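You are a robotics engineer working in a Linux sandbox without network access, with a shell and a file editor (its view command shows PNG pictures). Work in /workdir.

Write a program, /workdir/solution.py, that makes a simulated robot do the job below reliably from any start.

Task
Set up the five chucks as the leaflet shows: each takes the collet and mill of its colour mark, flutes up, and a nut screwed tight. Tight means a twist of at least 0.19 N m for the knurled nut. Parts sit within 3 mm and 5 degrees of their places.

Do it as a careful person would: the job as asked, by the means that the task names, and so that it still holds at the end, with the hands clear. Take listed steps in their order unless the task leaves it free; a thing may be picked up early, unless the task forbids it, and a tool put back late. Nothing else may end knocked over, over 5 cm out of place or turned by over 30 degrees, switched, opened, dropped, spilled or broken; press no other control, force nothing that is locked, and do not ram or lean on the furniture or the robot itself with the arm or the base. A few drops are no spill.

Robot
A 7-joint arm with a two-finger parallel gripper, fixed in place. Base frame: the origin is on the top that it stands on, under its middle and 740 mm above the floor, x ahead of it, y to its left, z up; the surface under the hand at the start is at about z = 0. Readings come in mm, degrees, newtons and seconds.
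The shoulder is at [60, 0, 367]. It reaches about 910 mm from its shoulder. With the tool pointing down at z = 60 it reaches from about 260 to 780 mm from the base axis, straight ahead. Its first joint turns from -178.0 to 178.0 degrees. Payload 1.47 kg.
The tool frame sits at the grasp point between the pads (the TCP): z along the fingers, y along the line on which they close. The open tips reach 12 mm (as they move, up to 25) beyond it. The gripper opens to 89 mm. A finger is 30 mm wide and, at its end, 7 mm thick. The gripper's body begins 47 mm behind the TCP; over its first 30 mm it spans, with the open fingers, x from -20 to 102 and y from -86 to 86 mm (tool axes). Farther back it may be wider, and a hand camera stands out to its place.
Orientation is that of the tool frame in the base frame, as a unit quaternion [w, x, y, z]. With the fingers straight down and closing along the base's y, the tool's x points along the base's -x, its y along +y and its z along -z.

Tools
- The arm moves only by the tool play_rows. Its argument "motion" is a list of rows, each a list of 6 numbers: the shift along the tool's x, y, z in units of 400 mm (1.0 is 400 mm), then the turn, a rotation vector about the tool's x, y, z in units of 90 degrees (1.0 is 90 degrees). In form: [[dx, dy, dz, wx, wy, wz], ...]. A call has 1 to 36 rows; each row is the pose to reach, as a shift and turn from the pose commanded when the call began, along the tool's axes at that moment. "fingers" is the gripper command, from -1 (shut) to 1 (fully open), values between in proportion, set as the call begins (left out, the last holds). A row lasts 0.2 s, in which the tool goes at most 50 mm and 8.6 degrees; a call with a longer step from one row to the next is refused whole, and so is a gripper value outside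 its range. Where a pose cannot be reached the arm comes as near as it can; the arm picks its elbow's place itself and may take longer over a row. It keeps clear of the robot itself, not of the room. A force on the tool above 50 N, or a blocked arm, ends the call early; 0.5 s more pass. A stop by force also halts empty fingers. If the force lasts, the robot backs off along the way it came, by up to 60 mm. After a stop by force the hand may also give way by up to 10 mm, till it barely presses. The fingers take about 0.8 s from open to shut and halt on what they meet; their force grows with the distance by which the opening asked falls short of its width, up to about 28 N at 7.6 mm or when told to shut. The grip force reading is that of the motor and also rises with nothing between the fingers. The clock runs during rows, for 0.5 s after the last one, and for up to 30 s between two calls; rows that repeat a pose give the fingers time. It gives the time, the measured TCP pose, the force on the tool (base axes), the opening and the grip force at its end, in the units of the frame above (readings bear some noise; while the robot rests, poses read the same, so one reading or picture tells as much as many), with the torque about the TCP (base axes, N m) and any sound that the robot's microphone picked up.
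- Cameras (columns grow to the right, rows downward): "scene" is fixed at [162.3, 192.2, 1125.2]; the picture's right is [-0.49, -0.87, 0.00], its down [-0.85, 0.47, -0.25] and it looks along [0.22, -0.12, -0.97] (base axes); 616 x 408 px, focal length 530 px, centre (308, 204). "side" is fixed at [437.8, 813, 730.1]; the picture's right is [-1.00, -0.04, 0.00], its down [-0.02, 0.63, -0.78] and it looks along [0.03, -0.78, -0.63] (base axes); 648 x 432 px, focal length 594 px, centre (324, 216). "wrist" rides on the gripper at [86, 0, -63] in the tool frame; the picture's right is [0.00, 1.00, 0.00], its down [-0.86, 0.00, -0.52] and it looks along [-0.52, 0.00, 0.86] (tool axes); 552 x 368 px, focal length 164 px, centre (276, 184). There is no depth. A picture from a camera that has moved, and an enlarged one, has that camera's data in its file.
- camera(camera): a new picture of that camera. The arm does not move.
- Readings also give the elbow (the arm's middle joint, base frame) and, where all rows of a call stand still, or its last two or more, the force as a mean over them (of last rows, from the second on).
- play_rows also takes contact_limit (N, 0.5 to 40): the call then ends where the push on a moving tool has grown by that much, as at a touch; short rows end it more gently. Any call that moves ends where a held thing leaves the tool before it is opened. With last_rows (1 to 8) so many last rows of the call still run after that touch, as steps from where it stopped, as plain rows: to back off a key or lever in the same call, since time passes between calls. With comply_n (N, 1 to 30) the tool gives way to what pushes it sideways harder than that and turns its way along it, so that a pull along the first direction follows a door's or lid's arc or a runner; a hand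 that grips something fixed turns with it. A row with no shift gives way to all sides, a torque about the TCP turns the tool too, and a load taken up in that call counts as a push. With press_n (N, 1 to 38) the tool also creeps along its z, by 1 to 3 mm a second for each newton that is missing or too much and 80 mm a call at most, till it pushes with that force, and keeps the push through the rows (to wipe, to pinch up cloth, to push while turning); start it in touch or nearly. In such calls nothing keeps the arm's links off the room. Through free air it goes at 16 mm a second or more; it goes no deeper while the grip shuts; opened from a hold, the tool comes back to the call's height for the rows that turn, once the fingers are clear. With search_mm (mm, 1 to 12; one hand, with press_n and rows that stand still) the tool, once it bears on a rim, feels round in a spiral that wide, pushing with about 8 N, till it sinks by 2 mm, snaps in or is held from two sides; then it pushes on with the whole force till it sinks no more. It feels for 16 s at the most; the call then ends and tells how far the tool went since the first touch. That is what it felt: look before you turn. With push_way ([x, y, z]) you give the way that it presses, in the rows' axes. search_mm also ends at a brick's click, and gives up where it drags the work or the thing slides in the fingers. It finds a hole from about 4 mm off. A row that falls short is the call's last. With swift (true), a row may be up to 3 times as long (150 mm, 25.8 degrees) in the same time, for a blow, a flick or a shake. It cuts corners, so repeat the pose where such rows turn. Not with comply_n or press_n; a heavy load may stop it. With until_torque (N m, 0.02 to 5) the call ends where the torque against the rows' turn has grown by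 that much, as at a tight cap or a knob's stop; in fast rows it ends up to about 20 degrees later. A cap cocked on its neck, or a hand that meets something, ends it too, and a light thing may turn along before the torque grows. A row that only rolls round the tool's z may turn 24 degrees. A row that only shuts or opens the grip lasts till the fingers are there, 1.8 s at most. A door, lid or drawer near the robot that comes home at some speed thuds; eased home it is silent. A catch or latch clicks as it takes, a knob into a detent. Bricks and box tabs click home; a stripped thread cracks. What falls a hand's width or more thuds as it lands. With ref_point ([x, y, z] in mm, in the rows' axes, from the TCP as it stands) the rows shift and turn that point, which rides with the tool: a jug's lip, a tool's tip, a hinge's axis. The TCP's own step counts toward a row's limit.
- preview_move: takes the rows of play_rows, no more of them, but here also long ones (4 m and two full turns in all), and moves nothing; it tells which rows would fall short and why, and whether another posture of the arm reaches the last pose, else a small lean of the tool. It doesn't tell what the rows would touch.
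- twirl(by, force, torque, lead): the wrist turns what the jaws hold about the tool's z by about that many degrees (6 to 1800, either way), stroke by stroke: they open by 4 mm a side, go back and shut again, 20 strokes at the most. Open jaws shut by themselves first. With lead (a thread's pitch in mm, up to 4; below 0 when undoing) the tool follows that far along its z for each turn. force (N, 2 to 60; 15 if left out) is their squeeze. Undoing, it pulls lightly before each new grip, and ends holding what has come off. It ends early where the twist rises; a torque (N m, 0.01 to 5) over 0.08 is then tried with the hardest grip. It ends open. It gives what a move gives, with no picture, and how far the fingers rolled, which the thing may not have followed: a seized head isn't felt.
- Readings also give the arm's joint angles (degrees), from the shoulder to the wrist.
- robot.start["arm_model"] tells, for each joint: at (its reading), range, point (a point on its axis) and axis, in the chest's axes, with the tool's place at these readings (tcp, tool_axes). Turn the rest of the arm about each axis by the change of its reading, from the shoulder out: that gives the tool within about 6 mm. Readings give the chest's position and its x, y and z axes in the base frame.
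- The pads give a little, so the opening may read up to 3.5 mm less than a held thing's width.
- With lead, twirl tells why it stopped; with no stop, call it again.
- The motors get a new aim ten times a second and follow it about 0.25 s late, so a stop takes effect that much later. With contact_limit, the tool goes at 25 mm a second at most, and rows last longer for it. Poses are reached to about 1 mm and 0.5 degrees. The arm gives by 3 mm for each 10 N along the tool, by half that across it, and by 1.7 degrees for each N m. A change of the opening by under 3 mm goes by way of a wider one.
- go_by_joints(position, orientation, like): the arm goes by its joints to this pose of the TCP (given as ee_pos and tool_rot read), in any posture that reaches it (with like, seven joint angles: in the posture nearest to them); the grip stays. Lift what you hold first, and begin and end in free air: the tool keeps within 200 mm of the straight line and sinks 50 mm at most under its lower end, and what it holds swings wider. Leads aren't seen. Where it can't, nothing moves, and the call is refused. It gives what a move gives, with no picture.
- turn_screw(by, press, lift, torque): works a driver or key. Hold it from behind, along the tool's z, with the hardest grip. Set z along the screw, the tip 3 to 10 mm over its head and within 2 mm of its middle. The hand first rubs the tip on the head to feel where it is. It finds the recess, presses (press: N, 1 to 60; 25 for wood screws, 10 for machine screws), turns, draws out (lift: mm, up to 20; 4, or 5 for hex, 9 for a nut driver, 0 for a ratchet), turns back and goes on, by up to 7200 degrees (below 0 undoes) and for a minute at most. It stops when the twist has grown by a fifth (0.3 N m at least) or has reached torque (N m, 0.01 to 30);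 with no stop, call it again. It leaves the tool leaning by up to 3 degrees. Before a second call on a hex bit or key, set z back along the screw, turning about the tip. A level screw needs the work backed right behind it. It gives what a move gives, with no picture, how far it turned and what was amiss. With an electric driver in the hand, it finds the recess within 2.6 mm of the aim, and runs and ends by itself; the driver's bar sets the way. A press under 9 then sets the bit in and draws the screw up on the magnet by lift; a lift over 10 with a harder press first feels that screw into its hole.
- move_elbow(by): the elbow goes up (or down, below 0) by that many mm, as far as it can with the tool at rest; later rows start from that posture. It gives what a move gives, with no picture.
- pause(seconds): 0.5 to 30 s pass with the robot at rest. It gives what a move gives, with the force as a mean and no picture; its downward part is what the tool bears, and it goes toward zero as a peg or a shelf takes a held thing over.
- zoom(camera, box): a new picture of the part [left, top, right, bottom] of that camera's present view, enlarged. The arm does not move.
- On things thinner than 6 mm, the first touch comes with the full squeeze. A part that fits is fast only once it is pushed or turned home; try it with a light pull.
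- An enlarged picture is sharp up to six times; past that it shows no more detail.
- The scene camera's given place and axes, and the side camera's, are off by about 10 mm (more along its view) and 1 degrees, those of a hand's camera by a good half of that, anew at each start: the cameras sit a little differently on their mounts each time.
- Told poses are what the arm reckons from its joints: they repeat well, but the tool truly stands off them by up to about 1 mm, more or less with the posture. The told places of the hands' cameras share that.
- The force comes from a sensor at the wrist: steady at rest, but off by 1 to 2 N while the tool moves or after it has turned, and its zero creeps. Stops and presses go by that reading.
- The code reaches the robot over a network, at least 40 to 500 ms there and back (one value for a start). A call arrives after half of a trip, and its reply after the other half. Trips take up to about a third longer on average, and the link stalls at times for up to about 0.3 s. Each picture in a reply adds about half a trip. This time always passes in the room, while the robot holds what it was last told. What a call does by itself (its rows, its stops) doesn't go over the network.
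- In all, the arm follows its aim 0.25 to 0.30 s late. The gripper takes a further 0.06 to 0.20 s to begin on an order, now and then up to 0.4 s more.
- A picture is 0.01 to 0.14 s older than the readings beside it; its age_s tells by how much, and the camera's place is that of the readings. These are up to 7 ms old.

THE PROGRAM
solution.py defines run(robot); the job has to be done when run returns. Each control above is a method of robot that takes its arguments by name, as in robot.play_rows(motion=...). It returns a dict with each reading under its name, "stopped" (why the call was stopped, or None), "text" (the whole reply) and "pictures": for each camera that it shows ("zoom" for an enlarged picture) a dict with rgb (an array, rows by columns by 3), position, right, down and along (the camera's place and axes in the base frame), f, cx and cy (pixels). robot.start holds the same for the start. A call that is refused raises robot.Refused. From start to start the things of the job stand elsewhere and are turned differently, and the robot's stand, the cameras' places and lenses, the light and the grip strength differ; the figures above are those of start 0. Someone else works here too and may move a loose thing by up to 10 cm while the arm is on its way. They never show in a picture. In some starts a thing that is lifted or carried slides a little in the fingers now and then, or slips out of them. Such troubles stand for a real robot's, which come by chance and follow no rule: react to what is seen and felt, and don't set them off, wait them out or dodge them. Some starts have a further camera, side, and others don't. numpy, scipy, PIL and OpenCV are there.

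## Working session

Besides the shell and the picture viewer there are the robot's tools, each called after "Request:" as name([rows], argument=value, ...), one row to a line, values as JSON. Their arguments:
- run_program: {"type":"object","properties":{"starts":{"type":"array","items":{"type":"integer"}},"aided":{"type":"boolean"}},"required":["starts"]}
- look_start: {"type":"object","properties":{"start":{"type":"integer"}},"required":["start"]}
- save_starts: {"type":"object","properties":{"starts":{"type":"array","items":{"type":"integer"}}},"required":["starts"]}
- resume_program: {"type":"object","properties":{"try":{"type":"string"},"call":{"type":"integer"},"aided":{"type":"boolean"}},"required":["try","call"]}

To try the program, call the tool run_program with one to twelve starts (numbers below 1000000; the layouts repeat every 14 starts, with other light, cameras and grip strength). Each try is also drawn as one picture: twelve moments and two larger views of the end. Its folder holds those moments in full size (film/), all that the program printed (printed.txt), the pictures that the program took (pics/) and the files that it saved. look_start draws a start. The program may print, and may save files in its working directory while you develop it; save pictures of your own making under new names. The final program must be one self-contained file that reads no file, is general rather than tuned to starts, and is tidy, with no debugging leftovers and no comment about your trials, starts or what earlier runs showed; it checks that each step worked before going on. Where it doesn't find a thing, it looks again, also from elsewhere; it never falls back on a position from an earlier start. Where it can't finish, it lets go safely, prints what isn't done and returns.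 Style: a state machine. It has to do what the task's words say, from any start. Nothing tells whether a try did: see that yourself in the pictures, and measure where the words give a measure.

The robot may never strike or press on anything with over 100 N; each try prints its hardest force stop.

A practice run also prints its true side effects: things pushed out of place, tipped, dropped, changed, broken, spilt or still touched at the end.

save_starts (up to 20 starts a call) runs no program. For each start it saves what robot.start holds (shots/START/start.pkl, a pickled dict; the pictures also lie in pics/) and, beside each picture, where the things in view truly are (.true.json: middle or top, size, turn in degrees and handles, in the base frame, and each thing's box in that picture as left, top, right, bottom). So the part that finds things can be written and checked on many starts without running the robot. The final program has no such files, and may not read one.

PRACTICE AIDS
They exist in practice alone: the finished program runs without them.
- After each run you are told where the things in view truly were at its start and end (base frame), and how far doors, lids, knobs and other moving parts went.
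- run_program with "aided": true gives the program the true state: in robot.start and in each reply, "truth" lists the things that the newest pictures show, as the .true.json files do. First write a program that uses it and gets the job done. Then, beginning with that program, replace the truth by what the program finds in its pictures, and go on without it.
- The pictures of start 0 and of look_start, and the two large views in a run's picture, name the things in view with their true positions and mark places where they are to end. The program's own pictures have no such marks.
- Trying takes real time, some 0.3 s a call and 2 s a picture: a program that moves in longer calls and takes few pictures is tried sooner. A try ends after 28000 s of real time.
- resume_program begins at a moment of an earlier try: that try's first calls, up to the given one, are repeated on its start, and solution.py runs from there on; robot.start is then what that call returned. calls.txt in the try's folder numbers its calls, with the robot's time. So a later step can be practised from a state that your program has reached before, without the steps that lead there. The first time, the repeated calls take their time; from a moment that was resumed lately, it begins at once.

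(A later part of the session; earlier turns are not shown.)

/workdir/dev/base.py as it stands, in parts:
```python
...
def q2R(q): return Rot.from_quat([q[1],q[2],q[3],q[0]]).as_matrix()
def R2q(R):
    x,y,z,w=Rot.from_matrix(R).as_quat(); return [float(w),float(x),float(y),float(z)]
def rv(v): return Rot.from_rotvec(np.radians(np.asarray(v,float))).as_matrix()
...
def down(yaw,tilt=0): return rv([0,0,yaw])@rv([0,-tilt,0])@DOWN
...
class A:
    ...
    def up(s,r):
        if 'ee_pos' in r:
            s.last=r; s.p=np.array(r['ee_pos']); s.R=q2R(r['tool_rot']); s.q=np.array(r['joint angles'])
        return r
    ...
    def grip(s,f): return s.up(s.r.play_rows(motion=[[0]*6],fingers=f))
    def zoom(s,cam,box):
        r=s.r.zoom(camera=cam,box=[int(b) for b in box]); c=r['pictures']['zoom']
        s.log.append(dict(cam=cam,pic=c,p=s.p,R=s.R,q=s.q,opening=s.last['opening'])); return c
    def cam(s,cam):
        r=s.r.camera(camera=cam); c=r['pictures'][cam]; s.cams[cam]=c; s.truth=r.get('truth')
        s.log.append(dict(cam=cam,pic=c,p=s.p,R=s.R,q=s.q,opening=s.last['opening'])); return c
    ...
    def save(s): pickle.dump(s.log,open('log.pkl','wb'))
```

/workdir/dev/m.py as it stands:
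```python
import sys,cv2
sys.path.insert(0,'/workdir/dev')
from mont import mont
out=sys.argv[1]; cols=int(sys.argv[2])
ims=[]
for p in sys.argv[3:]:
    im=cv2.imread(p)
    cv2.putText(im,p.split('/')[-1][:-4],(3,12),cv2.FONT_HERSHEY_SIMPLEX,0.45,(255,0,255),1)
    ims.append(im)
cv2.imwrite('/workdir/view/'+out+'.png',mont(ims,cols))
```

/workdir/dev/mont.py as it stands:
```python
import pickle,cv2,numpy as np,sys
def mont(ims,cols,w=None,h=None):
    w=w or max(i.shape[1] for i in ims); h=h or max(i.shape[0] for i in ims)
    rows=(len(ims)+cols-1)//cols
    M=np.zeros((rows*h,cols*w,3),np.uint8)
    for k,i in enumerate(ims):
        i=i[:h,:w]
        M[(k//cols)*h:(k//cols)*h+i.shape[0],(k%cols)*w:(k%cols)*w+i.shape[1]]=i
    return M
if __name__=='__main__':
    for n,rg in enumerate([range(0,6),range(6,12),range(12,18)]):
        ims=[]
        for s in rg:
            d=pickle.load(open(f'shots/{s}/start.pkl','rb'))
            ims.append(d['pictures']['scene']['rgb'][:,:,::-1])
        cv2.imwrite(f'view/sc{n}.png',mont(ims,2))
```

```bash
cd /workdir; ls runs; D=$(ls -d runs/* | tail -1); cat $D/printed.txt; ls $D $D/pics
```

```text
002_start0
003_start0
time: 2.9
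ee_pos: [430.2, 200.1, 329.5]
tool_rot: [0.0, 0.0, 1.0, -0.002]
force: [0.0, -0.2, 0.0]
wrist_torque: [0.04, -0.02, -0.01]
opening: 88.8
grasp_force: 0.1
joint angles: [-58.4, -42.9, 70.7, 123.5, 40.9, 77.5, 175.4]
elbow: [3.9, 185.0, 594.0]
joints allow a turn about the tool's z of: [10.0, -360.0]
chest position: [-0.1, 0.0, 367.2]
chest axes: [[1.0, 0.0, 0.0], [0.0, 1.0, 0.0], [0.0, 0.0, 1.0]] dict_keys(['stopped', 'text', 'time', 'ee_pos', 'tool_rot', 'force', 'wrist_torque', 'opening', 'grasp_force', 'joint angles', 'elbow', "joints allow a turn about the tool's z of", 'chest position', 'chest axes', 'truth', 'pictures']) 2.898960590362549
time: 4.8
ee_pos: [429.1, 344.3, 266.0]
tool_rot: [0.0, 0.0, 1.0, 0.002]
force: [0.0, 0.1, 0.2]
wrist_torque: [0.0, 0.0, 0.01]
opening: 88.8
grasp_force: 0.1
joint angles: [-78.0, -97.2, 63.4, 108.1, 89.1, 117.5, 175.5]
elbow: [44.9, 297.0, 353.1]
out of reach, approached as far as the arm can: row 5 (row 5: joint 7 at its end (1 is at the shoulder); short by 39.0 mm and 0.0 degrees)
joints allow a turn about the tool's z of: [0.0, -350.0]
chest position: [-0.1, 0.0, 367.2]
chest axes: [[1.0, 0.0, 0.0], [0.0, 1.0, 0.0], [0.0, 0.0, 1.0]] dict_keys([]) 5.120424509048462
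time: 8.7
ee_pos: [430.4, 380.1, 251.0]
tool_rot: [0.002, 0.71, -0.705, -0.001]
force: [0.1, 0.1, 0.3]
wrist_torque: [-0.01, -0.01, 0.0]
opening: 88.8
grasp_force: 0.1
joint angles: [-78.4, -97.7, 64.8, 102.9, 92.2, 116.4, 90.5]
elbow: [48.0, 297.2, 350.0]
joints allow a turn about the tool's z of: [80.0, -270.0]
chest position: [-0.1, 0.0, 367.2]
chest axes: [[1.0, 0.0, 0.0], [0.0, 1.0, 0.0], [0.0, 0.0, 1.0]]
1 88.8 0.0 10.1
0.5 66.7 0.1 11.9
0.2 52.8 0.1 13.5
-0.3 30.7 0.1 15.4
-0.7 12.9 0.1 17.1
-1 0.0 23.0 18.7
time: 18.7
ee_pos: [430.2, 379.8, 250.3]
tool_rot: [0.002, 0.708, -0.706, -0.001]
force: [0.0, 0.1, 0.4]
mean force: [0.2, 0.27, 0.32]
wrist_torque: [-0.01, -0.01, -0.01]
opening: 0.0
grasp_force: 23.0
joint angles: [-78.4, -97.7, 64.9, 103.0, 92.2, 116.3, 90.6]
elbow: [47.1, 296.9, 350.2]
joints allow a turn about the tool's z of: [80.0, -270.0]
chest position: [-0.1, 0.0, 367.2]
chest axes: [[1.0, 0.0, 0.0], [0.0, 1.0, 0.0], [0.0, 0.0, 1.0]]
{'stopped': None, 'text': "would fall short: row 1 (row 1: the arm would meet the robot's body; short by 146.0 mm and 27.0 degrees; no clear posture reaches the last pose from here; it does with the tool turned by [-21.0, 21.0, 0.0] degrees about the base axes)", 'would fall short': "row 1 (row 1: the arm would meet the robot's body; short by 146.0 mm and 27.0 degrees; no clear posture reaches the last pose from here; it does with the tool turned by [-21.0, 21.0, 0.0] degrees about the base axes)", 'truth': [{'name': 'chuck setting block', 'centre': [373.0, 6.0, 46.0], 'size': [420.0, 120.0, 92.0], 'yaw': -133.0, 'tilt': 0, 'foot_top_z': [0.0, 92.0]}, {'name': 'red-topped collet', 'centre': [571.0, 28.0, 20.0], 'size': [32.0, 32.0, 40.0], 'yaw': 145.0, 'tilt': 0, 'foot_top_z': [0.0, 40.0]}, {'name': 'red-banded mill', 'centre':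 [589.0, 302.0, 47.0], 'size': [12.0, 12.0, 83.0], 'yaw': -135.0, 'tilt': 0, 'foot_top_z': [5.0, 88.0]}, {'name': 'yellow-topped collet', 'centre': [457.0, 303.0, 20.0], 'size': [32.0, 32.0, 40.0], 'yaw': 76.0, 'tilt': 0, 'foot_top_z': [0.0, 40.0]}, {'name': 'yellow-banded mill', 'centre': [747.0, 144.0, 41.0], 'size': [8.0, 8.0, 72.0], 'yaw': -135.0, 'tilt': 0, 'foot_top_z': [5.0, 77.0]}, {'name': 'green-topped collet', 'centre': [794.0, 211.0, 20.0], 'size': [32.0, 32.0, 40.0], 'yaw': -36.0, 'tilt': 0, 'foot_top_z': [0.0, 40.0]}, {'name': 'green-banded mill', 'centre': [668.0, 223.0, 51.0], 'size': [16.0, 16.0, 92.0], 'yaw': -135.0, 'tilt': 0, 'foot_top_z': [5.0, 97.0]}, {'name': 'blue-topped collet', 'centre': [790.0, -38.0, 20.0], 'size': [32.0, 32.0, 40.0], 'yaw': -59.0, 'tilt': 0, 'foot_top_z': [0.0, 40.0]}, {'name': 'blue-banded mill', 'centre': [629.0, 262.0, 43.0], 'size': [10.0, 10.0, 76.0], 'yaw': -135.0, 'tilt': 0, 'foot_top_z': [5.0, 81.0]}, {'name': 'white-topped collet', 'centre': [612.0, 166.0, 25.0], 'size': [32.0, 32.0, 40.0], 'yaw': -135.0, 'tilt': 0, 'foot_top_z': [5.0, 45.0]}, {'name': 'white-banded mill', 'centre': [708.0, 183.0, 48.0], 'size': [14.0, 14.0, 86.0], 'yaw': -135.0, 'tilt': 0, 'foot_top_z': [5.0, 91.0]}, {'name': 'knurled nut', 'centre': [168.0, 32.0, 11.0], 'size': [54.0, 54.0, 22.0], 'yaw': -116.0, 'tilt': 0, 'foot_top_z': [0.0, 22.0]}, {'name': 'knurled nut', 'centre': [109.0, -218.0, 19.0], 'size': [54.0, 54.0, 22.0], 'yaw': -135.0, 'tilt': 0, 'foot_top_z': [8.0, 30.0]}, {'name': 'knurled nut', 'centre': [195.0, -190.0, 19.0], 'size': [54.0, 54.0, 22.0], 'yaw': -135.0, 'tilt': 0, 'foot_top_z': [8.0, 30.0]}, {'name': 'knurled nut', 'centre': [110.0, -354.0, 11.0], 'size': [54.0, 54.0, 22.0], 'yaw': 79.0, 'tilt': 0, 'foot_top_z': [0.0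, 22.0]}, {'name': 'knurled nut', 'centre': [377.0, -386.0, 11.0], 'size': [54.0, 54.0, 22.0], 'yaw': -98.0, 'tilt': 0, 'foot_top_z': [0.0, 22.0]}], 'pictures': {}}
{'stopped': None, 'text': "would fall short: row 1 (row 1: the arm would meet the robot's body; short by 201.0 mm and 37.0 degrees; no clear posture reaches the last pose from here)", 'would fall short': "row 1 (row 1: the arm would meet the robot's body; short by 201.0 mm and 37.0 degrees; no clear posture reaches the last pose from here)", 'truth': [{'name': 'chuck setting block', 'centre': [373.0, 6.0, 46.0], 'size': [420.0, 120.0, 92.0], 'yaw': -133.0, 'tilt': 0, 'foot_top_z': [0.0, 92.0]}, {'name': 'red-topped collet', 'centre': [571.0, 28.0, 20.0], 'size': [32.0, 32.0, 40.0], 'yaw': 145.0, 'tilt': 0, 'foot_top_z': [0.0, 40.0]}, {'name': 'red-banded mill', 'centre': [589.0, 302.0, 47.0], 'size': [12.0, 12.0, 83.0], 'yaw': -135.0, 'tilt': 0, 'foot_top_z': [5.0, 88.0]}, {'name': 'yellow-topped collet', 'centre': [457.0, 303.0, 20.0], 'size': [32.0, 32.0, 40.0], 'yaw': 76.0, 'tilt': 0, 'foot_top_z': [0.0, 40.0]}, {'name': 'yellow-banded mill', 'centre': [747.0, 144.0, 41.0], 'size': [8.0, 8.0, 72.0], 'yaw': -135.0, 'tilt': 0, 'foot_top_z': [5.0, 77.0]}, {'name': 'green-topped collet', 'centre': [794.0, 211.0, 20.0], 'size': [32.0, 32.0, 40.0], 'yaw': -36.0, 'tilt': 0, 'foot_top_z': [0.0, 40.0]}, {'name': 'green-banded mill', 'centre': [668.0, 223.0, 51.0], 'size': [16.0, 16.0, 92.0], 'yaw': -135.0, 'tilt': 0, 'foot_top_z': [5.0, 97.0]}, {'name': 'blue-topped collet', 'centre': [790.0, -38.0, 20.0], 'size': [32.0, 32.0, 40.0], 'yaw': -59.0, 'tilt': 0, 'foot_top_z': [0.0, 40.0]}, {'name': 'blue-banded mill', 'centre': [629.0, 262.0, 43.0], 'size': [10.0, 10.0, 76.0], 'yaw': -135.0, 'tilt': 0, 'foot_top_z': [5.0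, 81.0]}, {'name': 'white-topped collet', 'centre': [612.0, 166.0, 25.0], 'size': [32.0, 32.0, 40.0], 'yaw': -135.0, 'tilt': 0, 'foot_top_z': [5.0, 45.0]}, {'name': 'white-banded mill', 'centre': [708.0, 183.0, 48.0], 'size': [14.0, 14.0, 86.0], 'yaw': -135.0, 'tilt': 0, 'foot_top_z': [5.0, 91.0]}, {'name': 'knurled nut', 'centre': [168.0, 32.0, 11.0], 'size': [54.0, 54.0, 22.0], 'yaw': -116.0, 'tilt': 0, 'foot_top_z': [0.0, 22.0]}, {'name': 'knurled nut', 'centre': [109.0, -218.0, 19.0], 'size': [54.0, 54.0, 22.0], 'yaw': -135.0, 'tilt': 0, 'foot_top_z': [8.0, 30.0]}, {'name': 'knurled nut', 'centre': [195.0, -190.0, 19.0], 'size': [54.0, 54.0, 22.0], 'yaw': -135.0, 'tilt': 0, 'foot_top_z': [8.0, 30.0]}, {'name': 'knurled nut', 'centre': [110.0, -354.0, 11.0], 'size': [54.0, 54.0, 22.0], 'yaw': 79.0, 'tilt': 0, 'foot_top_z': [0.0, 22.0]}, {'name': 'knurled nut', 'centre': [377.0, -386.0, 11.0], 'size': [54.0, 54.0, 22.0], 'yaw': -98.0, 'tilt': 0, 'foot_top_z': [0.0, 22.0]}], 'pictures': {}}
{'stopped': None, 'text': 'would fall short: row 1 (row 1: the arm is stretched; short by 6.0 mm and 1.0 degrees; no clear posture reaches the last pose from here)', 'would fall short': 'row 1 (row 1: the arm is stretched; short by 6.0 mm and 1.0 degrees; no clear posture reaches the last pose from here)', 'truth': [{'name': 'chuck setting block', 'centre': [373.0, 6.0, 46.0], 'size': [420.0, 120.0, 92.0], 'yaw': -133.0, 'tilt': 0, 'foot_top_z': [0.0, 92.0]}, {'name': 'red-topped collet', 'centre': [571.0, 28.0, 20.0], 'size': [32.0, 32.0, 40.0], 'yaw': 145.0, 'tilt': 0, 'foot_top_z': [0.0, 40.0]}, {'name': 'red-banded mill', 'centre': [589.0, 302.0, 47.0], 'size': [12.0, 12.0, 83.0], 'yaw': -135.0, 'tilt': 0, 'foot_top_z': [5.0, 88.0]}, {'name': 'yellow-topped collet', 'centre': [457.0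, 303.0, 20.0], 'size': [32.0, 32.0, 40.0], 'yaw': 76.0, 'tilt': 0, 'foot_top_z': [0.0, 40.0]}, {'name': 'yellow-banded mill', 'centre': [747.0, 144.0, 41.0], 'size': [8.0, 8.0, 72.0], 'yaw': -135.0, 'tilt': 0, 'foot_top_z': [5.0, 77.0]}, {'name': 'green-topped collet', 'centre': [794.0, 211.0, 20.0], 'size': [32.0, 32.0, 40.0], 'yaw': -36.0, 'tilt': 0, 'foot_top_z': [0.0, 40.0]}, {'name': 'green-banded mill', 'centre': [668.0, 223.0, 51.0], 'size': [16.0, 16.0, 92.0], 'yaw': -135.0, 'tilt': 0, 'foot_top_z': [5.0, 97.0]}, {'name': 'blue-topped collet', 'centre': [790.0, -38.0, 20.0], 'size': [32.0, 32.0, 40.0], 'yaw': -59.0, 'tilt': 0, 'foot_top_z': [0.0, 40.0]}, {'name': 'blue-banded mill', 'centre': [629.0, 262.0, 43.0], 'size': [10.0, 10.0, 76.0], 'yaw': -135.0, 'tilt': 0, 'foot_top_z': [5.0, 81.0]}, {'name': 'white-topped collet', 'centre': [612.0, 166.0, 25.0], 'size': [32.0, 32.0, 40.0], 'yaw': -135.0, 'tilt': 0, 'foot_top_z': [5.0, 45.0]}, {'name': 'white-banded mill', 'centre': [708.0, 183.0, 48.0], 'size': [14.0, 14.0, 86.0], 'yaw': -135.0, 'tilt': 0, 'foot_top_z': [5.0, 91.0]}, {'name': 'knurled nut', 'centre': [168.0, 32.0, 11.0], 'size': [54.0, 54.0, 22.0], 'yaw': -116.0, 'tilt': 0, 'foot_top_z': [0.0, 22.0]}, {'name': 'knurled nut', 'centre': [109.0, -218.0, 19.0], 'size': [54.0, 54.0, 22.0], 'yaw': -135.0, 'tilt': 0, 'foot_top_z': [8.0, 30.0]}, {'name': 'knurled nut', 'centre': [195.0, -190.0, 19.0], 'size': [54.0, 54.0, 22.0], 'yaw': -135.0, 'tilt': 0, 'foot_top_z': [8.0, 30.0]}, {'name': 'knurled nut', 'centre': [110.0, -354.0, 11.0], 'size': [54.0, 54.0, 22.0], 'yaw': 79.0, 'tilt': 0, 'foot_top_z': [0.0, 22.0]}, {'name': 'knurled nut', 'centre': [377.0, -386.0, 11.0], 'size': [54.0, 54.0, 22.0], 'yaw': -98.0, 'tilt': 0, 'foot_top_z': [0.0, 22.0]}], 'pictures':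 {}}
{'stopped': None, 'text': 'would fall short: row 1 (row 1: the arm is stretched; short by 151.0 mm and 23.0 degrees; no clear posture reaches the last pose from here)', 'would fall short': 'row 1 (row 1: the arm is stretched; short by 151.0 mm and 23.0 degrees; no clear posture reaches the last pose from here)', 'truth': [{'name': 'chuck setting block', 'centre': [373.0, 6.0, 46.0], 'size': [420.0, 120.0, 92.0], 'yaw': -133.0, 'tilt': 0, 'foot_top_z': [0.0, 92.0]}, {'name': 'red-topped collet', 'centre': [571.0, 28.0, 20.0], 'size': [32.0, 32.0, 40.0], 'yaw': 145.0, 'tilt': 0, 'foot_top_z': [0.0, 40.0]}, {'name': 'red-banded mill', 'centre': [589.0, 302.0, 47.0], 'size': [12.0, 12.0, 83.0], 'yaw': -135.0, 'tilt': 0, 'foot_top_z': [5.0, 88.0]}, {'name': 'yellow-topped collet', 'centre': [457.0, 303.0, 20.0], 'size': [32.0, 32.0, 40.0], 'yaw': 76.0, 'tilt': 0, 'foot_top_z': [0.0, 40.0]}, {'name': 'yellow-banded mill', 'centre': [747.0, 144.0, 41.0], 'size': [8.0, 8.0, 72.0], 'yaw': -135.0, 'tilt': 0, 'foot_top_z': [5.0, 77.0]}, {'name': 'green-topped collet', 'centre': [794.0, 211.0, 20.0], 'size': [32.0, 32.0, 40.0], 'yaw': -36.0, 'tilt': 0, 'foot_top_z': [0.0, 40.0]}, {'name': 'green-banded mill', 'centre': [668.0, 223.0, 51.0], 'size': [16.0, 16.0, 92.0], 'yaw': -135.0, 'tilt': 0, 'foot_top_z': [5.0, 97.0]}, {'name': 'blue-topped collet', 'centre': [790.0, -38.0, 20.0], 'size': [32.0, 32.0, 40.0], 'yaw': -59.0, 'tilt': 0, 'foot_top_z': [0.0, 40.0]}, {'name': 'blue-banded mill', 'centre': [629.0, 262.0, 43.0], 'size': [10.0, 10.0, 76.0], 'yaw': -135.0, 'tilt': 0, 'foot_top_z': [5.0, 81.0]}, {'name': 'white-topped collet', 'centre': [612.0, 166.0, 25.0], 'size': [32.0, 32.0, 40.0], 'yaw': -135.0, 'tilt': 0, 'foot_top_z': [5.0, 45.0]}, {'name': 'white-banded mill', 'centre':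 [708.0, 183.0, 48.0], 'size': [14.0, 14.0, 86.0], 'yaw': -135.0, 'tilt': 0, 'foot_top_z': [5.0, 91.0]}, {'name': 'knurled nut', 'centre': [168.0, 32.0, 11.0], 'size': [54.0, 54.0, 22.0], 'yaw': -116.0, 'tilt': 0, 'foot_top_z': [0.0, 22.0]}, {'name': 'knurled nut', 'centre': [109.0, -218.0, 19.0], 'size': [54.0, 54.0, 22.0], 'yaw': -135.0, 'tilt': 0, 'foot_top_z': [8.0, 30.0]}, {'name': 'knurled nut', 'centre': [195.0, -190.0, 19.0], 'size': [54.0, 54.0, 22.0], 'yaw': -135.0, 'tilt': 0, 'foot_top_z': [8.0, 30.0]}, {'name': 'knurled nut', 'centre': [110.0, -354.0, 11.0], 'size': [54.0, 54.0, 22.0], 'yaw': 79.0, 'tilt': 0, 'foot_top_z': [0.0, 22.0]}, {'name': 'knurled nut', 'centre': [377.0, -386.0, 11.0], 'size': [54.0, 54.0, 22.0], 'yaw': -98.0, 'tilt': 0, 'foot_top_z': [0.0, 22.0]}], 'pictures': {}}
runs/003_start0:
calls.txt
film
film.png
log.pkl
pics
printed.txt
solution.py

runs/003_start0/pics:
000_scene.json
000_scene.png
000_side.json
000_side.png
000_wrist.json
000_wrist.png
003_zoom.json
003_zoom.png
004_zoom.json
004_zoom.png
006_zoom.json
006_zoom.png
008_zoom.json
008_zoom.png
009_zoom.json
009_zoom.png
011_zoom.json
011_zoom.png
013_wrist.json
013_wrist.png
015_zoom.json
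015_zoom.png
016_wrist.json
016_wrist.png
018_zoom.json
018_zoom.png
019_wrist.json
019_wrist.png
022_zoom.json
022_zoom.png
023_wrist.json
023_wrist.png
025_zoom.json
025_zoom.png
026_wrist.json
026_wrist.png
028_zoom.json
028_zoom.png
029_wrist.json
029_wrist.png
```

```bash
cd /workdir && P=runs/003_start0/pics; python3 dev/m.py a 2 $P/003_zoom.png $P/004_zoom.png $P/008_zoom.png $P/009_zoom.png $P/011_zoom.png $P/018_zoom.png;  python3 dev/m.py b 2 $P/022_zoom.png $P/028_zoom.png $P/013_wrist.png $P/019_wrist.png $P/023_wrist.png $P/029_wrist.png; cat runs/003_start0/calls.txt | head -20
```

```text
1 2.9 s play_rows
2 4.8 s play_rows
3 4.9 s zoom
4 5.2 s zoom
5 5.4 s zoom
6 8.7 s play_rows
7 8.8 s zoom
8 9.1 s zoom
9 10.1 s play_rows
10 10.3 s zoom
11 10.5 s camera
12 11.9 s play_rows
13 12.1 s zoom
14 12.3 s camera
15 13.5 s play_rows
16 13.7 s zoom
17 14.0 s camera
18 15.4 s play_rows
19 15.6 s zoom
20 15.8 s camera
```

View /workdir/view/a.png

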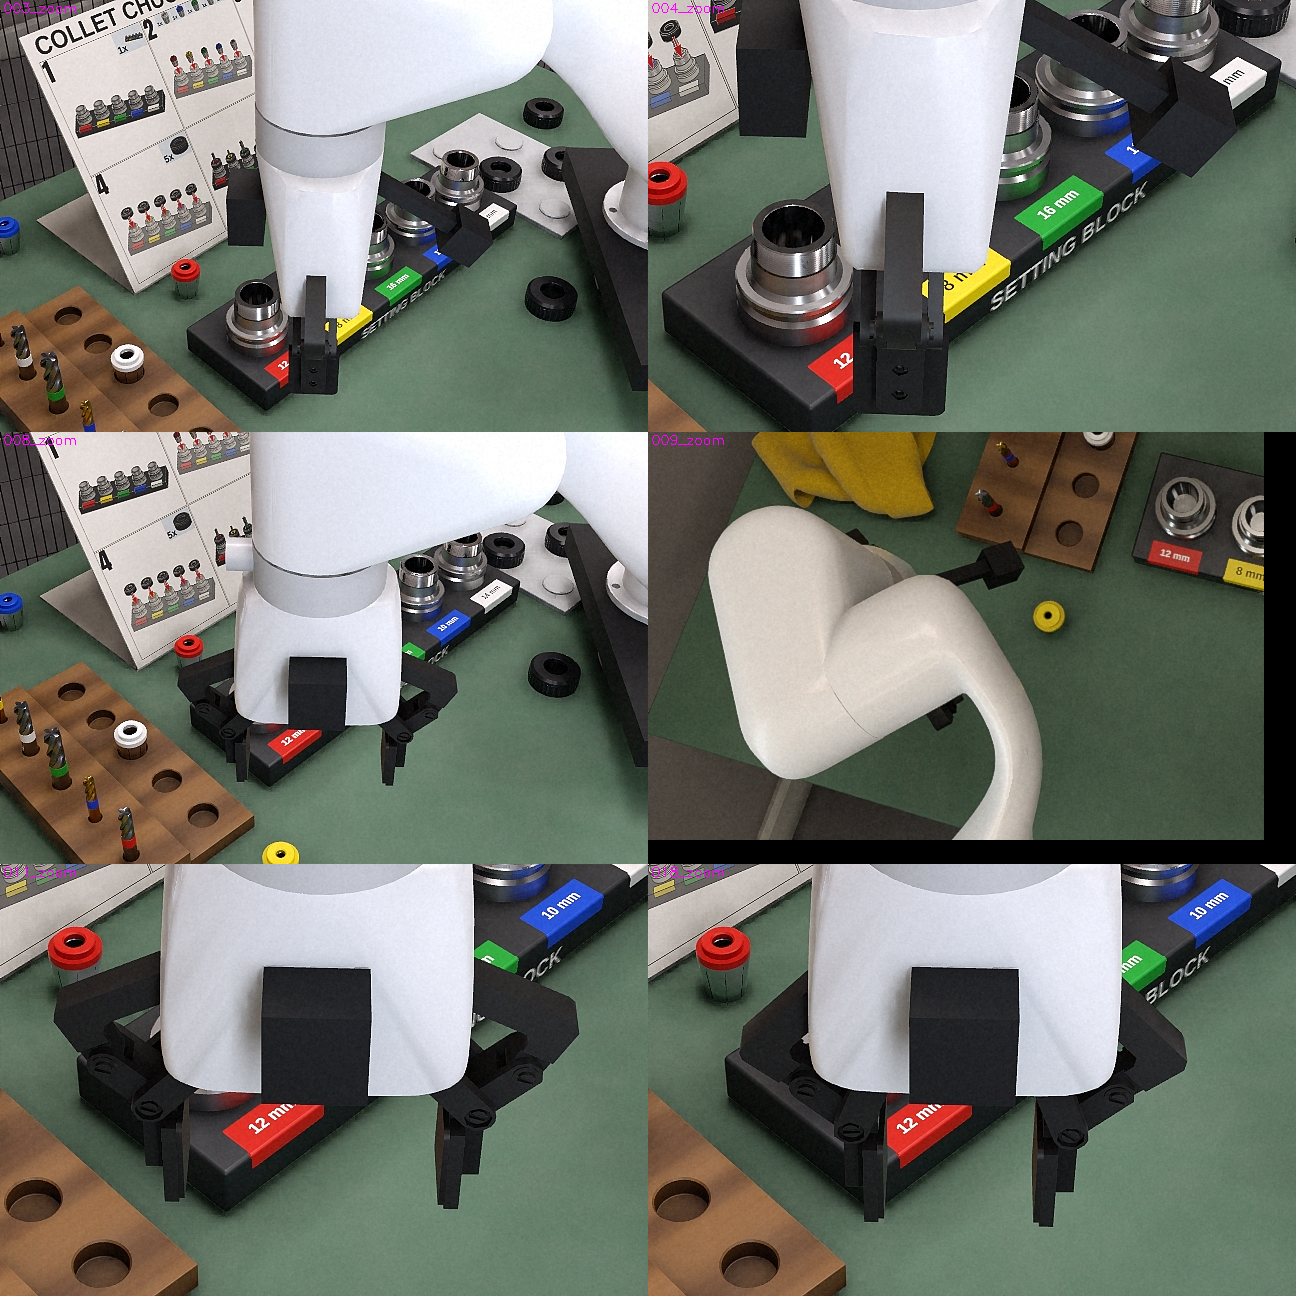

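View /workdir/view/b.png

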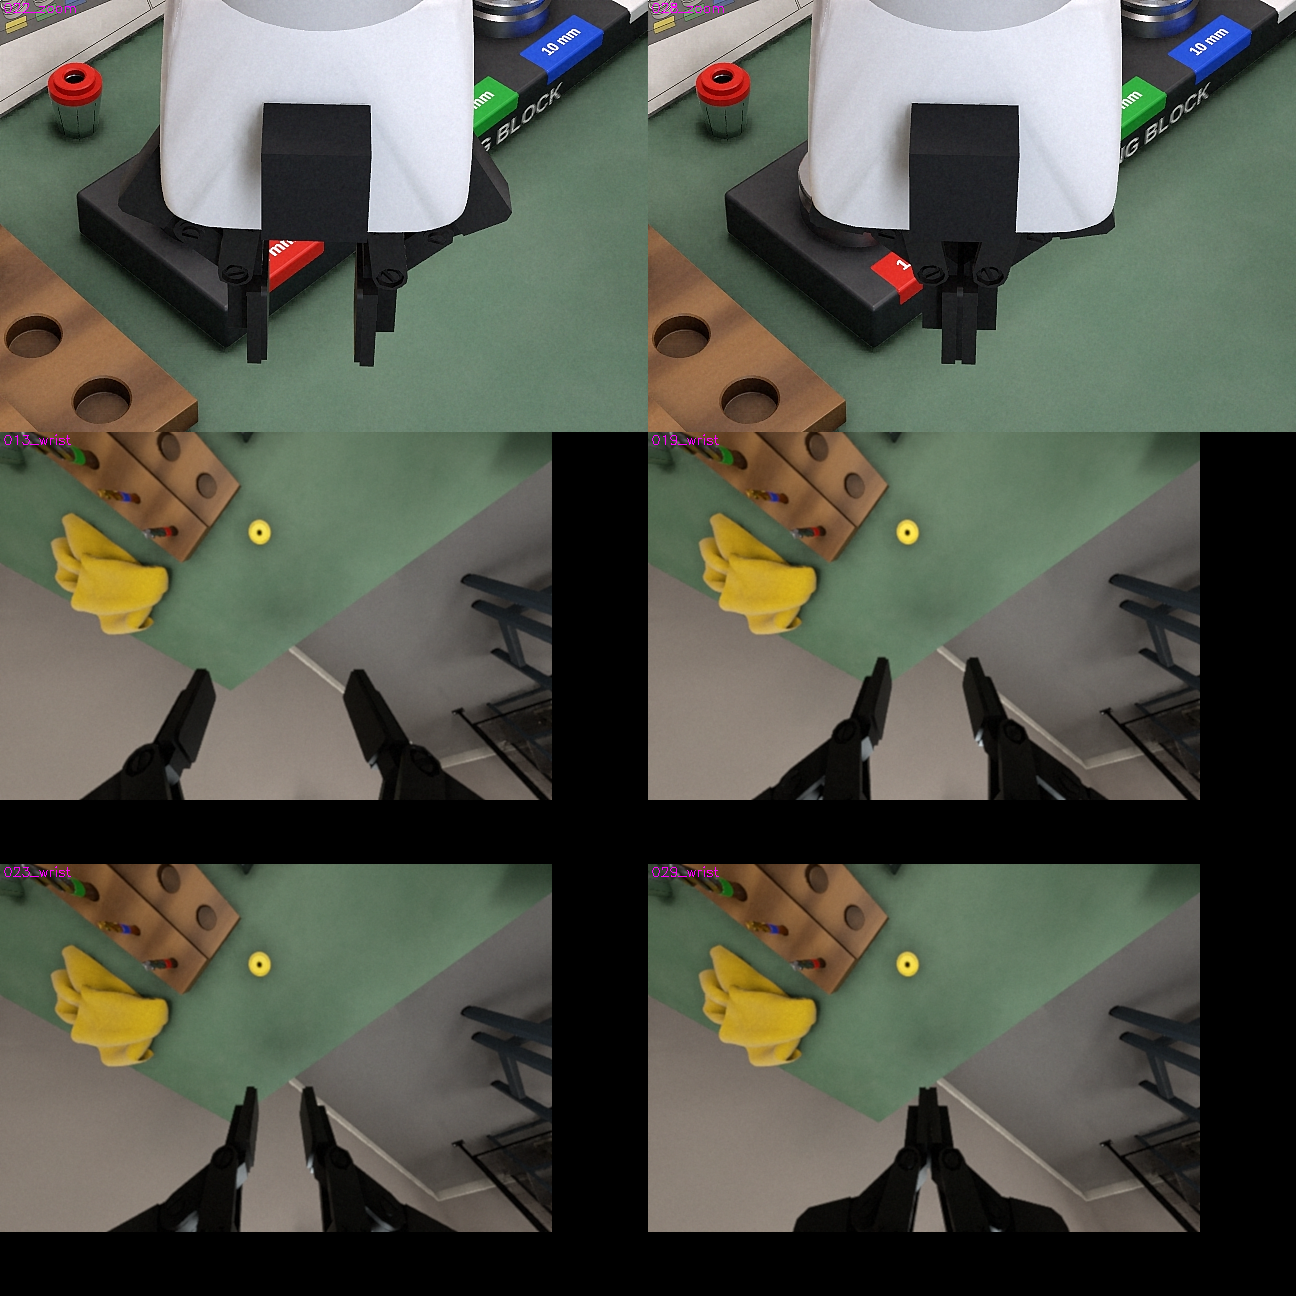

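```bash
cd /workdir && cat > dev/kin.py <<'E'
import numpy as np
SHOULDER=np.array([60.,0,367])
UPPER,UPPER_OFF,FORE,FORE_OFF,WRIST_OFF,HAND=293.,52.5,342.5,77.5,76.,247.
LO=np.array([-175,-116,-175,-3,-175,-95,-175.]); HI=np.array([175,118,175,181,175,178,175.])
def rot(axis,deg):
    a=np.radians(np.asarray(deg,float)); c,s=np.cos(a),np.sin(a)
    i,j=(axis+1)%3,(axis+2)%3
    R=np.zeros(a.shape+(3,3)); R[...,axis,axis]=1; R[...,i,i]=R[...,j,j]=c; R[...,j,i]=s; R[...,i,j]=-s
    return R
def fk(q):
    q=np.asarray(q,float)
    R1=rot(2,q[...,0]); R2=R1@rot(1,q[...,1]); R3=R2@rot(2,q[...,2])
    E=SHOULDER+R3@[UPPER_OFF,0,UPPER]
    R4=R3@rot(1,q[...,3]); W=E+R4@[-FORE_OFF,0,FORE]
    R5=R4@rot(2,q[...,4]); R6=R5@rot(1,q[...,5]); R7=R6@rot(2,q[...,6])
    P=W+R6@[-WRIST_OFF,0,HAND]
    S=np.broadcast_to(SHOULDER,E.shape)
    return [(S,R1),(S,R2),(E,R3),(E,R4),(W,R5),(W,R6),(P,R7)]
def wrap(a): return (a+180)%360-180
def ik(p,R,q7):
    """all solutions; shape (...,4,7), nan where none"""
    R6=R@rot(2,-q7); W=p-R6@[-WRIST_OFF,0,HAND]
    d=W-SHOULDER; L=np.linalg.norm(d,axis=-1); n=d/L[...,None]
    a,b=np.hypot(UPPER,UPPER_OFF),np.hypot(FORE,FORE_OFF)
    out=[]
    with np.errstate(invalid='ignore',divide='ignore'):
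        bend=np.arccos((L*L-a*a-b*b)/(2*a*b))
        q4=np.degrees(bend+np.arctan2(UPPER_OFF,UPPER)+np.arctan2(FORE_OFF,FORE))
        beta=np.arctan2(a*np.sin(bend),b+a*np.cos(bend))+np.arctan2(FORE_OFF,FORE)
        y6=R6[...,1]; k=(y6*n).sum(-1); u=y6-k[...,None]*n; un=np.linalg.norm(u,axis=-1); u=u/un[...,None]; v=np.cross(n,u)
        c=-k*np.cos(beta)/(un*np.sin(beta))
        for sg in (1,-1):
            m=c[...,None]*u+(sg*np.sqrt(1-c*c))[...,None]*v
            z4=np.cos(beta)[...,None]*n+np.sin(beta)[...,None]*m
            y4=np.cross(n,m); R4=np.stack([np.cross(y4,z4),y4,z4],-1)
            R3=R4@rot(1,-q4); M=np.swapaxes(R4,-1,-2)@R6
            q5=np.degrees(np.arctan2(-M[...,0,1],M[...,1,1])); q6=np.degrees(np.arctan2(-M[...,2,0],M[...,2,2]))
            q1=np.degrees(np.arctan2(R3[...,1,2],R3[...,0,2])); q2=np.degrees(np.arccos(np.clip(R3[...,2,2],-1,1))); q3=np.degrees(np.arctan2(R3[...,2,1],-R3[...,2,0]))
            q7b=np.broadcast_to(q7,q1.shape)
            out+= [np.stack([q1,q2,q3,q4,q5,q6,q7b],-1),np.stack([wrap(q1+180),-q2,wrap(q3+180),q4,q5,q6,q7b],-1)]
    return np.stack(out,-2)
E
python3 - <<'E'
import sys; sys.path.insert(0,'/workdir/dev')
from kin import *; from base import *
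np.set_printoptions(precision=1,suppress=True,linewidth=150)
for s in range(0,20,2):
    d=pickle.load(open(f'/workdir/shots/{s}/start.pkl','rb'))
    q=np.array(d['arm_model']['at']); F=fk(q)
    print(s,F[6][0]-d['ee_pos'],F[6][0]-np.array(d['arm_model']['tcp'])-[0,0,367],np.degrees(Rot.from_matrix(F[6][1].T@q2R(d['tool_rot'])).as_rotvec()),F[2][0]-d['elbow'], np.nanmin(np.abs(ik(*F[6],q[6])-q).max(-1)))
print(ik(*F[6],q[6]))
E
```

```text
0 [-0.1 -0.1 -0.2] [ 0.1  0.  -0.2] [   0.    0. -180.] [ 0.5  0.5 -0.3] 5.861977570020827e-14
2 [ 0.1  0.2 -0.2] [ 0.   0.  -0.2] [   0.1    0.  -180. ] [ 0.3 -0.3  0. ] 4.263256414560601e-14
4 [ 0.3 -0.1 -0.2] [ 0.1  0.  -0.3] [   0.     0.1 -180. ] [0.6 0.3 0.3] 2.842170943040401e-14
6 [-0.  -0.  -0.2] [-0.  -0.  -0.2] [  0.   -0.  179.9] [-0.3  0.5 -0.1] 2.842170943040401e-14
8 [ 0.1  0.1 -0.4] [-0.   0.  -0.3] [   0.    0. -180.] [0.4 0.  0.2] 3.519406988061746e-13
10 [-0.  -0.1 -0.2] [-0.   0.  -0.2] [  -0.    0. -180.] [ 0.3  0.1 -0.2] 1.4210854715202004e-14
12 [ 0.1  0.1 -0.4] [-0.   0.  -0.2] [   0.1    0.  -180. ] [ 0.5 -0.1 -0.3] 3.019806626980426e-14
14 [-0.1  0.2 -0.4] [-0.   0.1 -0.3] [ -0.    0.1 180. ] [-0.1 -0.   0. ] 2.842170943040401e-14
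16 [-0.1  0.1 -0.4] [ 0.   0.  -0.3] [  0.1   0.  180. ] [0.2 0.2 0. ] 4.674038933671909e-13
18 [-0.  -0.2 -0.4] [-0.   0.  -0.3] [  -0.    0. -180.] [-0.2  0.1 -0.2] 1.2256862191861728e-13
[[  44.9  116.3 -180.   115.   179.2  178.8 -136. ]
 [-135.1 -116.3    0.   115.   179.2  178.8 -136. ]
 [-143.1    6.  -172.5  115.     0.8   71.  -136. ]
 [  36.9   -6.     7.5  115.     0.8   71.  -136. ]]
```

```bash
cd /workdir && sed -i 's/R7=R6@rot(2,q\[...,6\])/R7=R6@rot(2,q[...,6]+180)/; s/R6=R@rot(2,-q7)/R6=R@rot(2,180-q7)/; s/76.,247./76.,246.8/' dev/kin.py && cat >> dev/base.py <<'E'
    def goq(s,q):
        p,R=fk(q)[6]
        return s.up(s.r.go_by_joints(position=[float(x) for x in p],orientation=R2q(R),like=[float(x) for x in q]))
def planar(az,r,z,tilt,q7=0):
    p=np.array([60+r,0,z]); R=rv([0,-tilt,0])@down(180)
    Q=ik(p,R,np.array(0.)); Q=Q[np.nanargmin(np.abs(Q[:,[0,2,4]]).sum(1))].copy(); Q[0]=az; Q[6]=q7
    return Q
np.set_printoptions(precision=1,suppress=True,linewidth=170)
E
cat > dev/e2.py <<'E'
def run(robot):
    a=A(robot); T={}
    t0=time.time()
    a.grip(-0.9)
    azs=[-90,-45,0,40]
    if a.p[1]>0: azs=azs[::-1]
    for az in azs:
        q=planar(az,450,420,20)
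        try: r=a.goq(q)
        except robot.Refused as e: print('refused',e); continue
        print(q,a.q,r['time'],r['stopped'],round(time.time()-t0,1))
        a.cam('wrist'); a.log[-1]['truth']=a.truth
        a.zoom('wrist',[138,40,414,224])
    print(r['text'])
    a.goq(planar(100,300,600,20))
    a.cam('scene');a.log[-1]['truth']=a.truth
    for b in ([0,0,308,204],[308,0,616,204],[0,204,308,408],[308,204,616,408]): a.zoom('scene',b)
    print(round(time.time()-t0,1),time.strftime('%X'))
    a.save()
E
cat dev/kin.py dev/base.py dev/e2.py > solution.py
```

```text
(no output)
```

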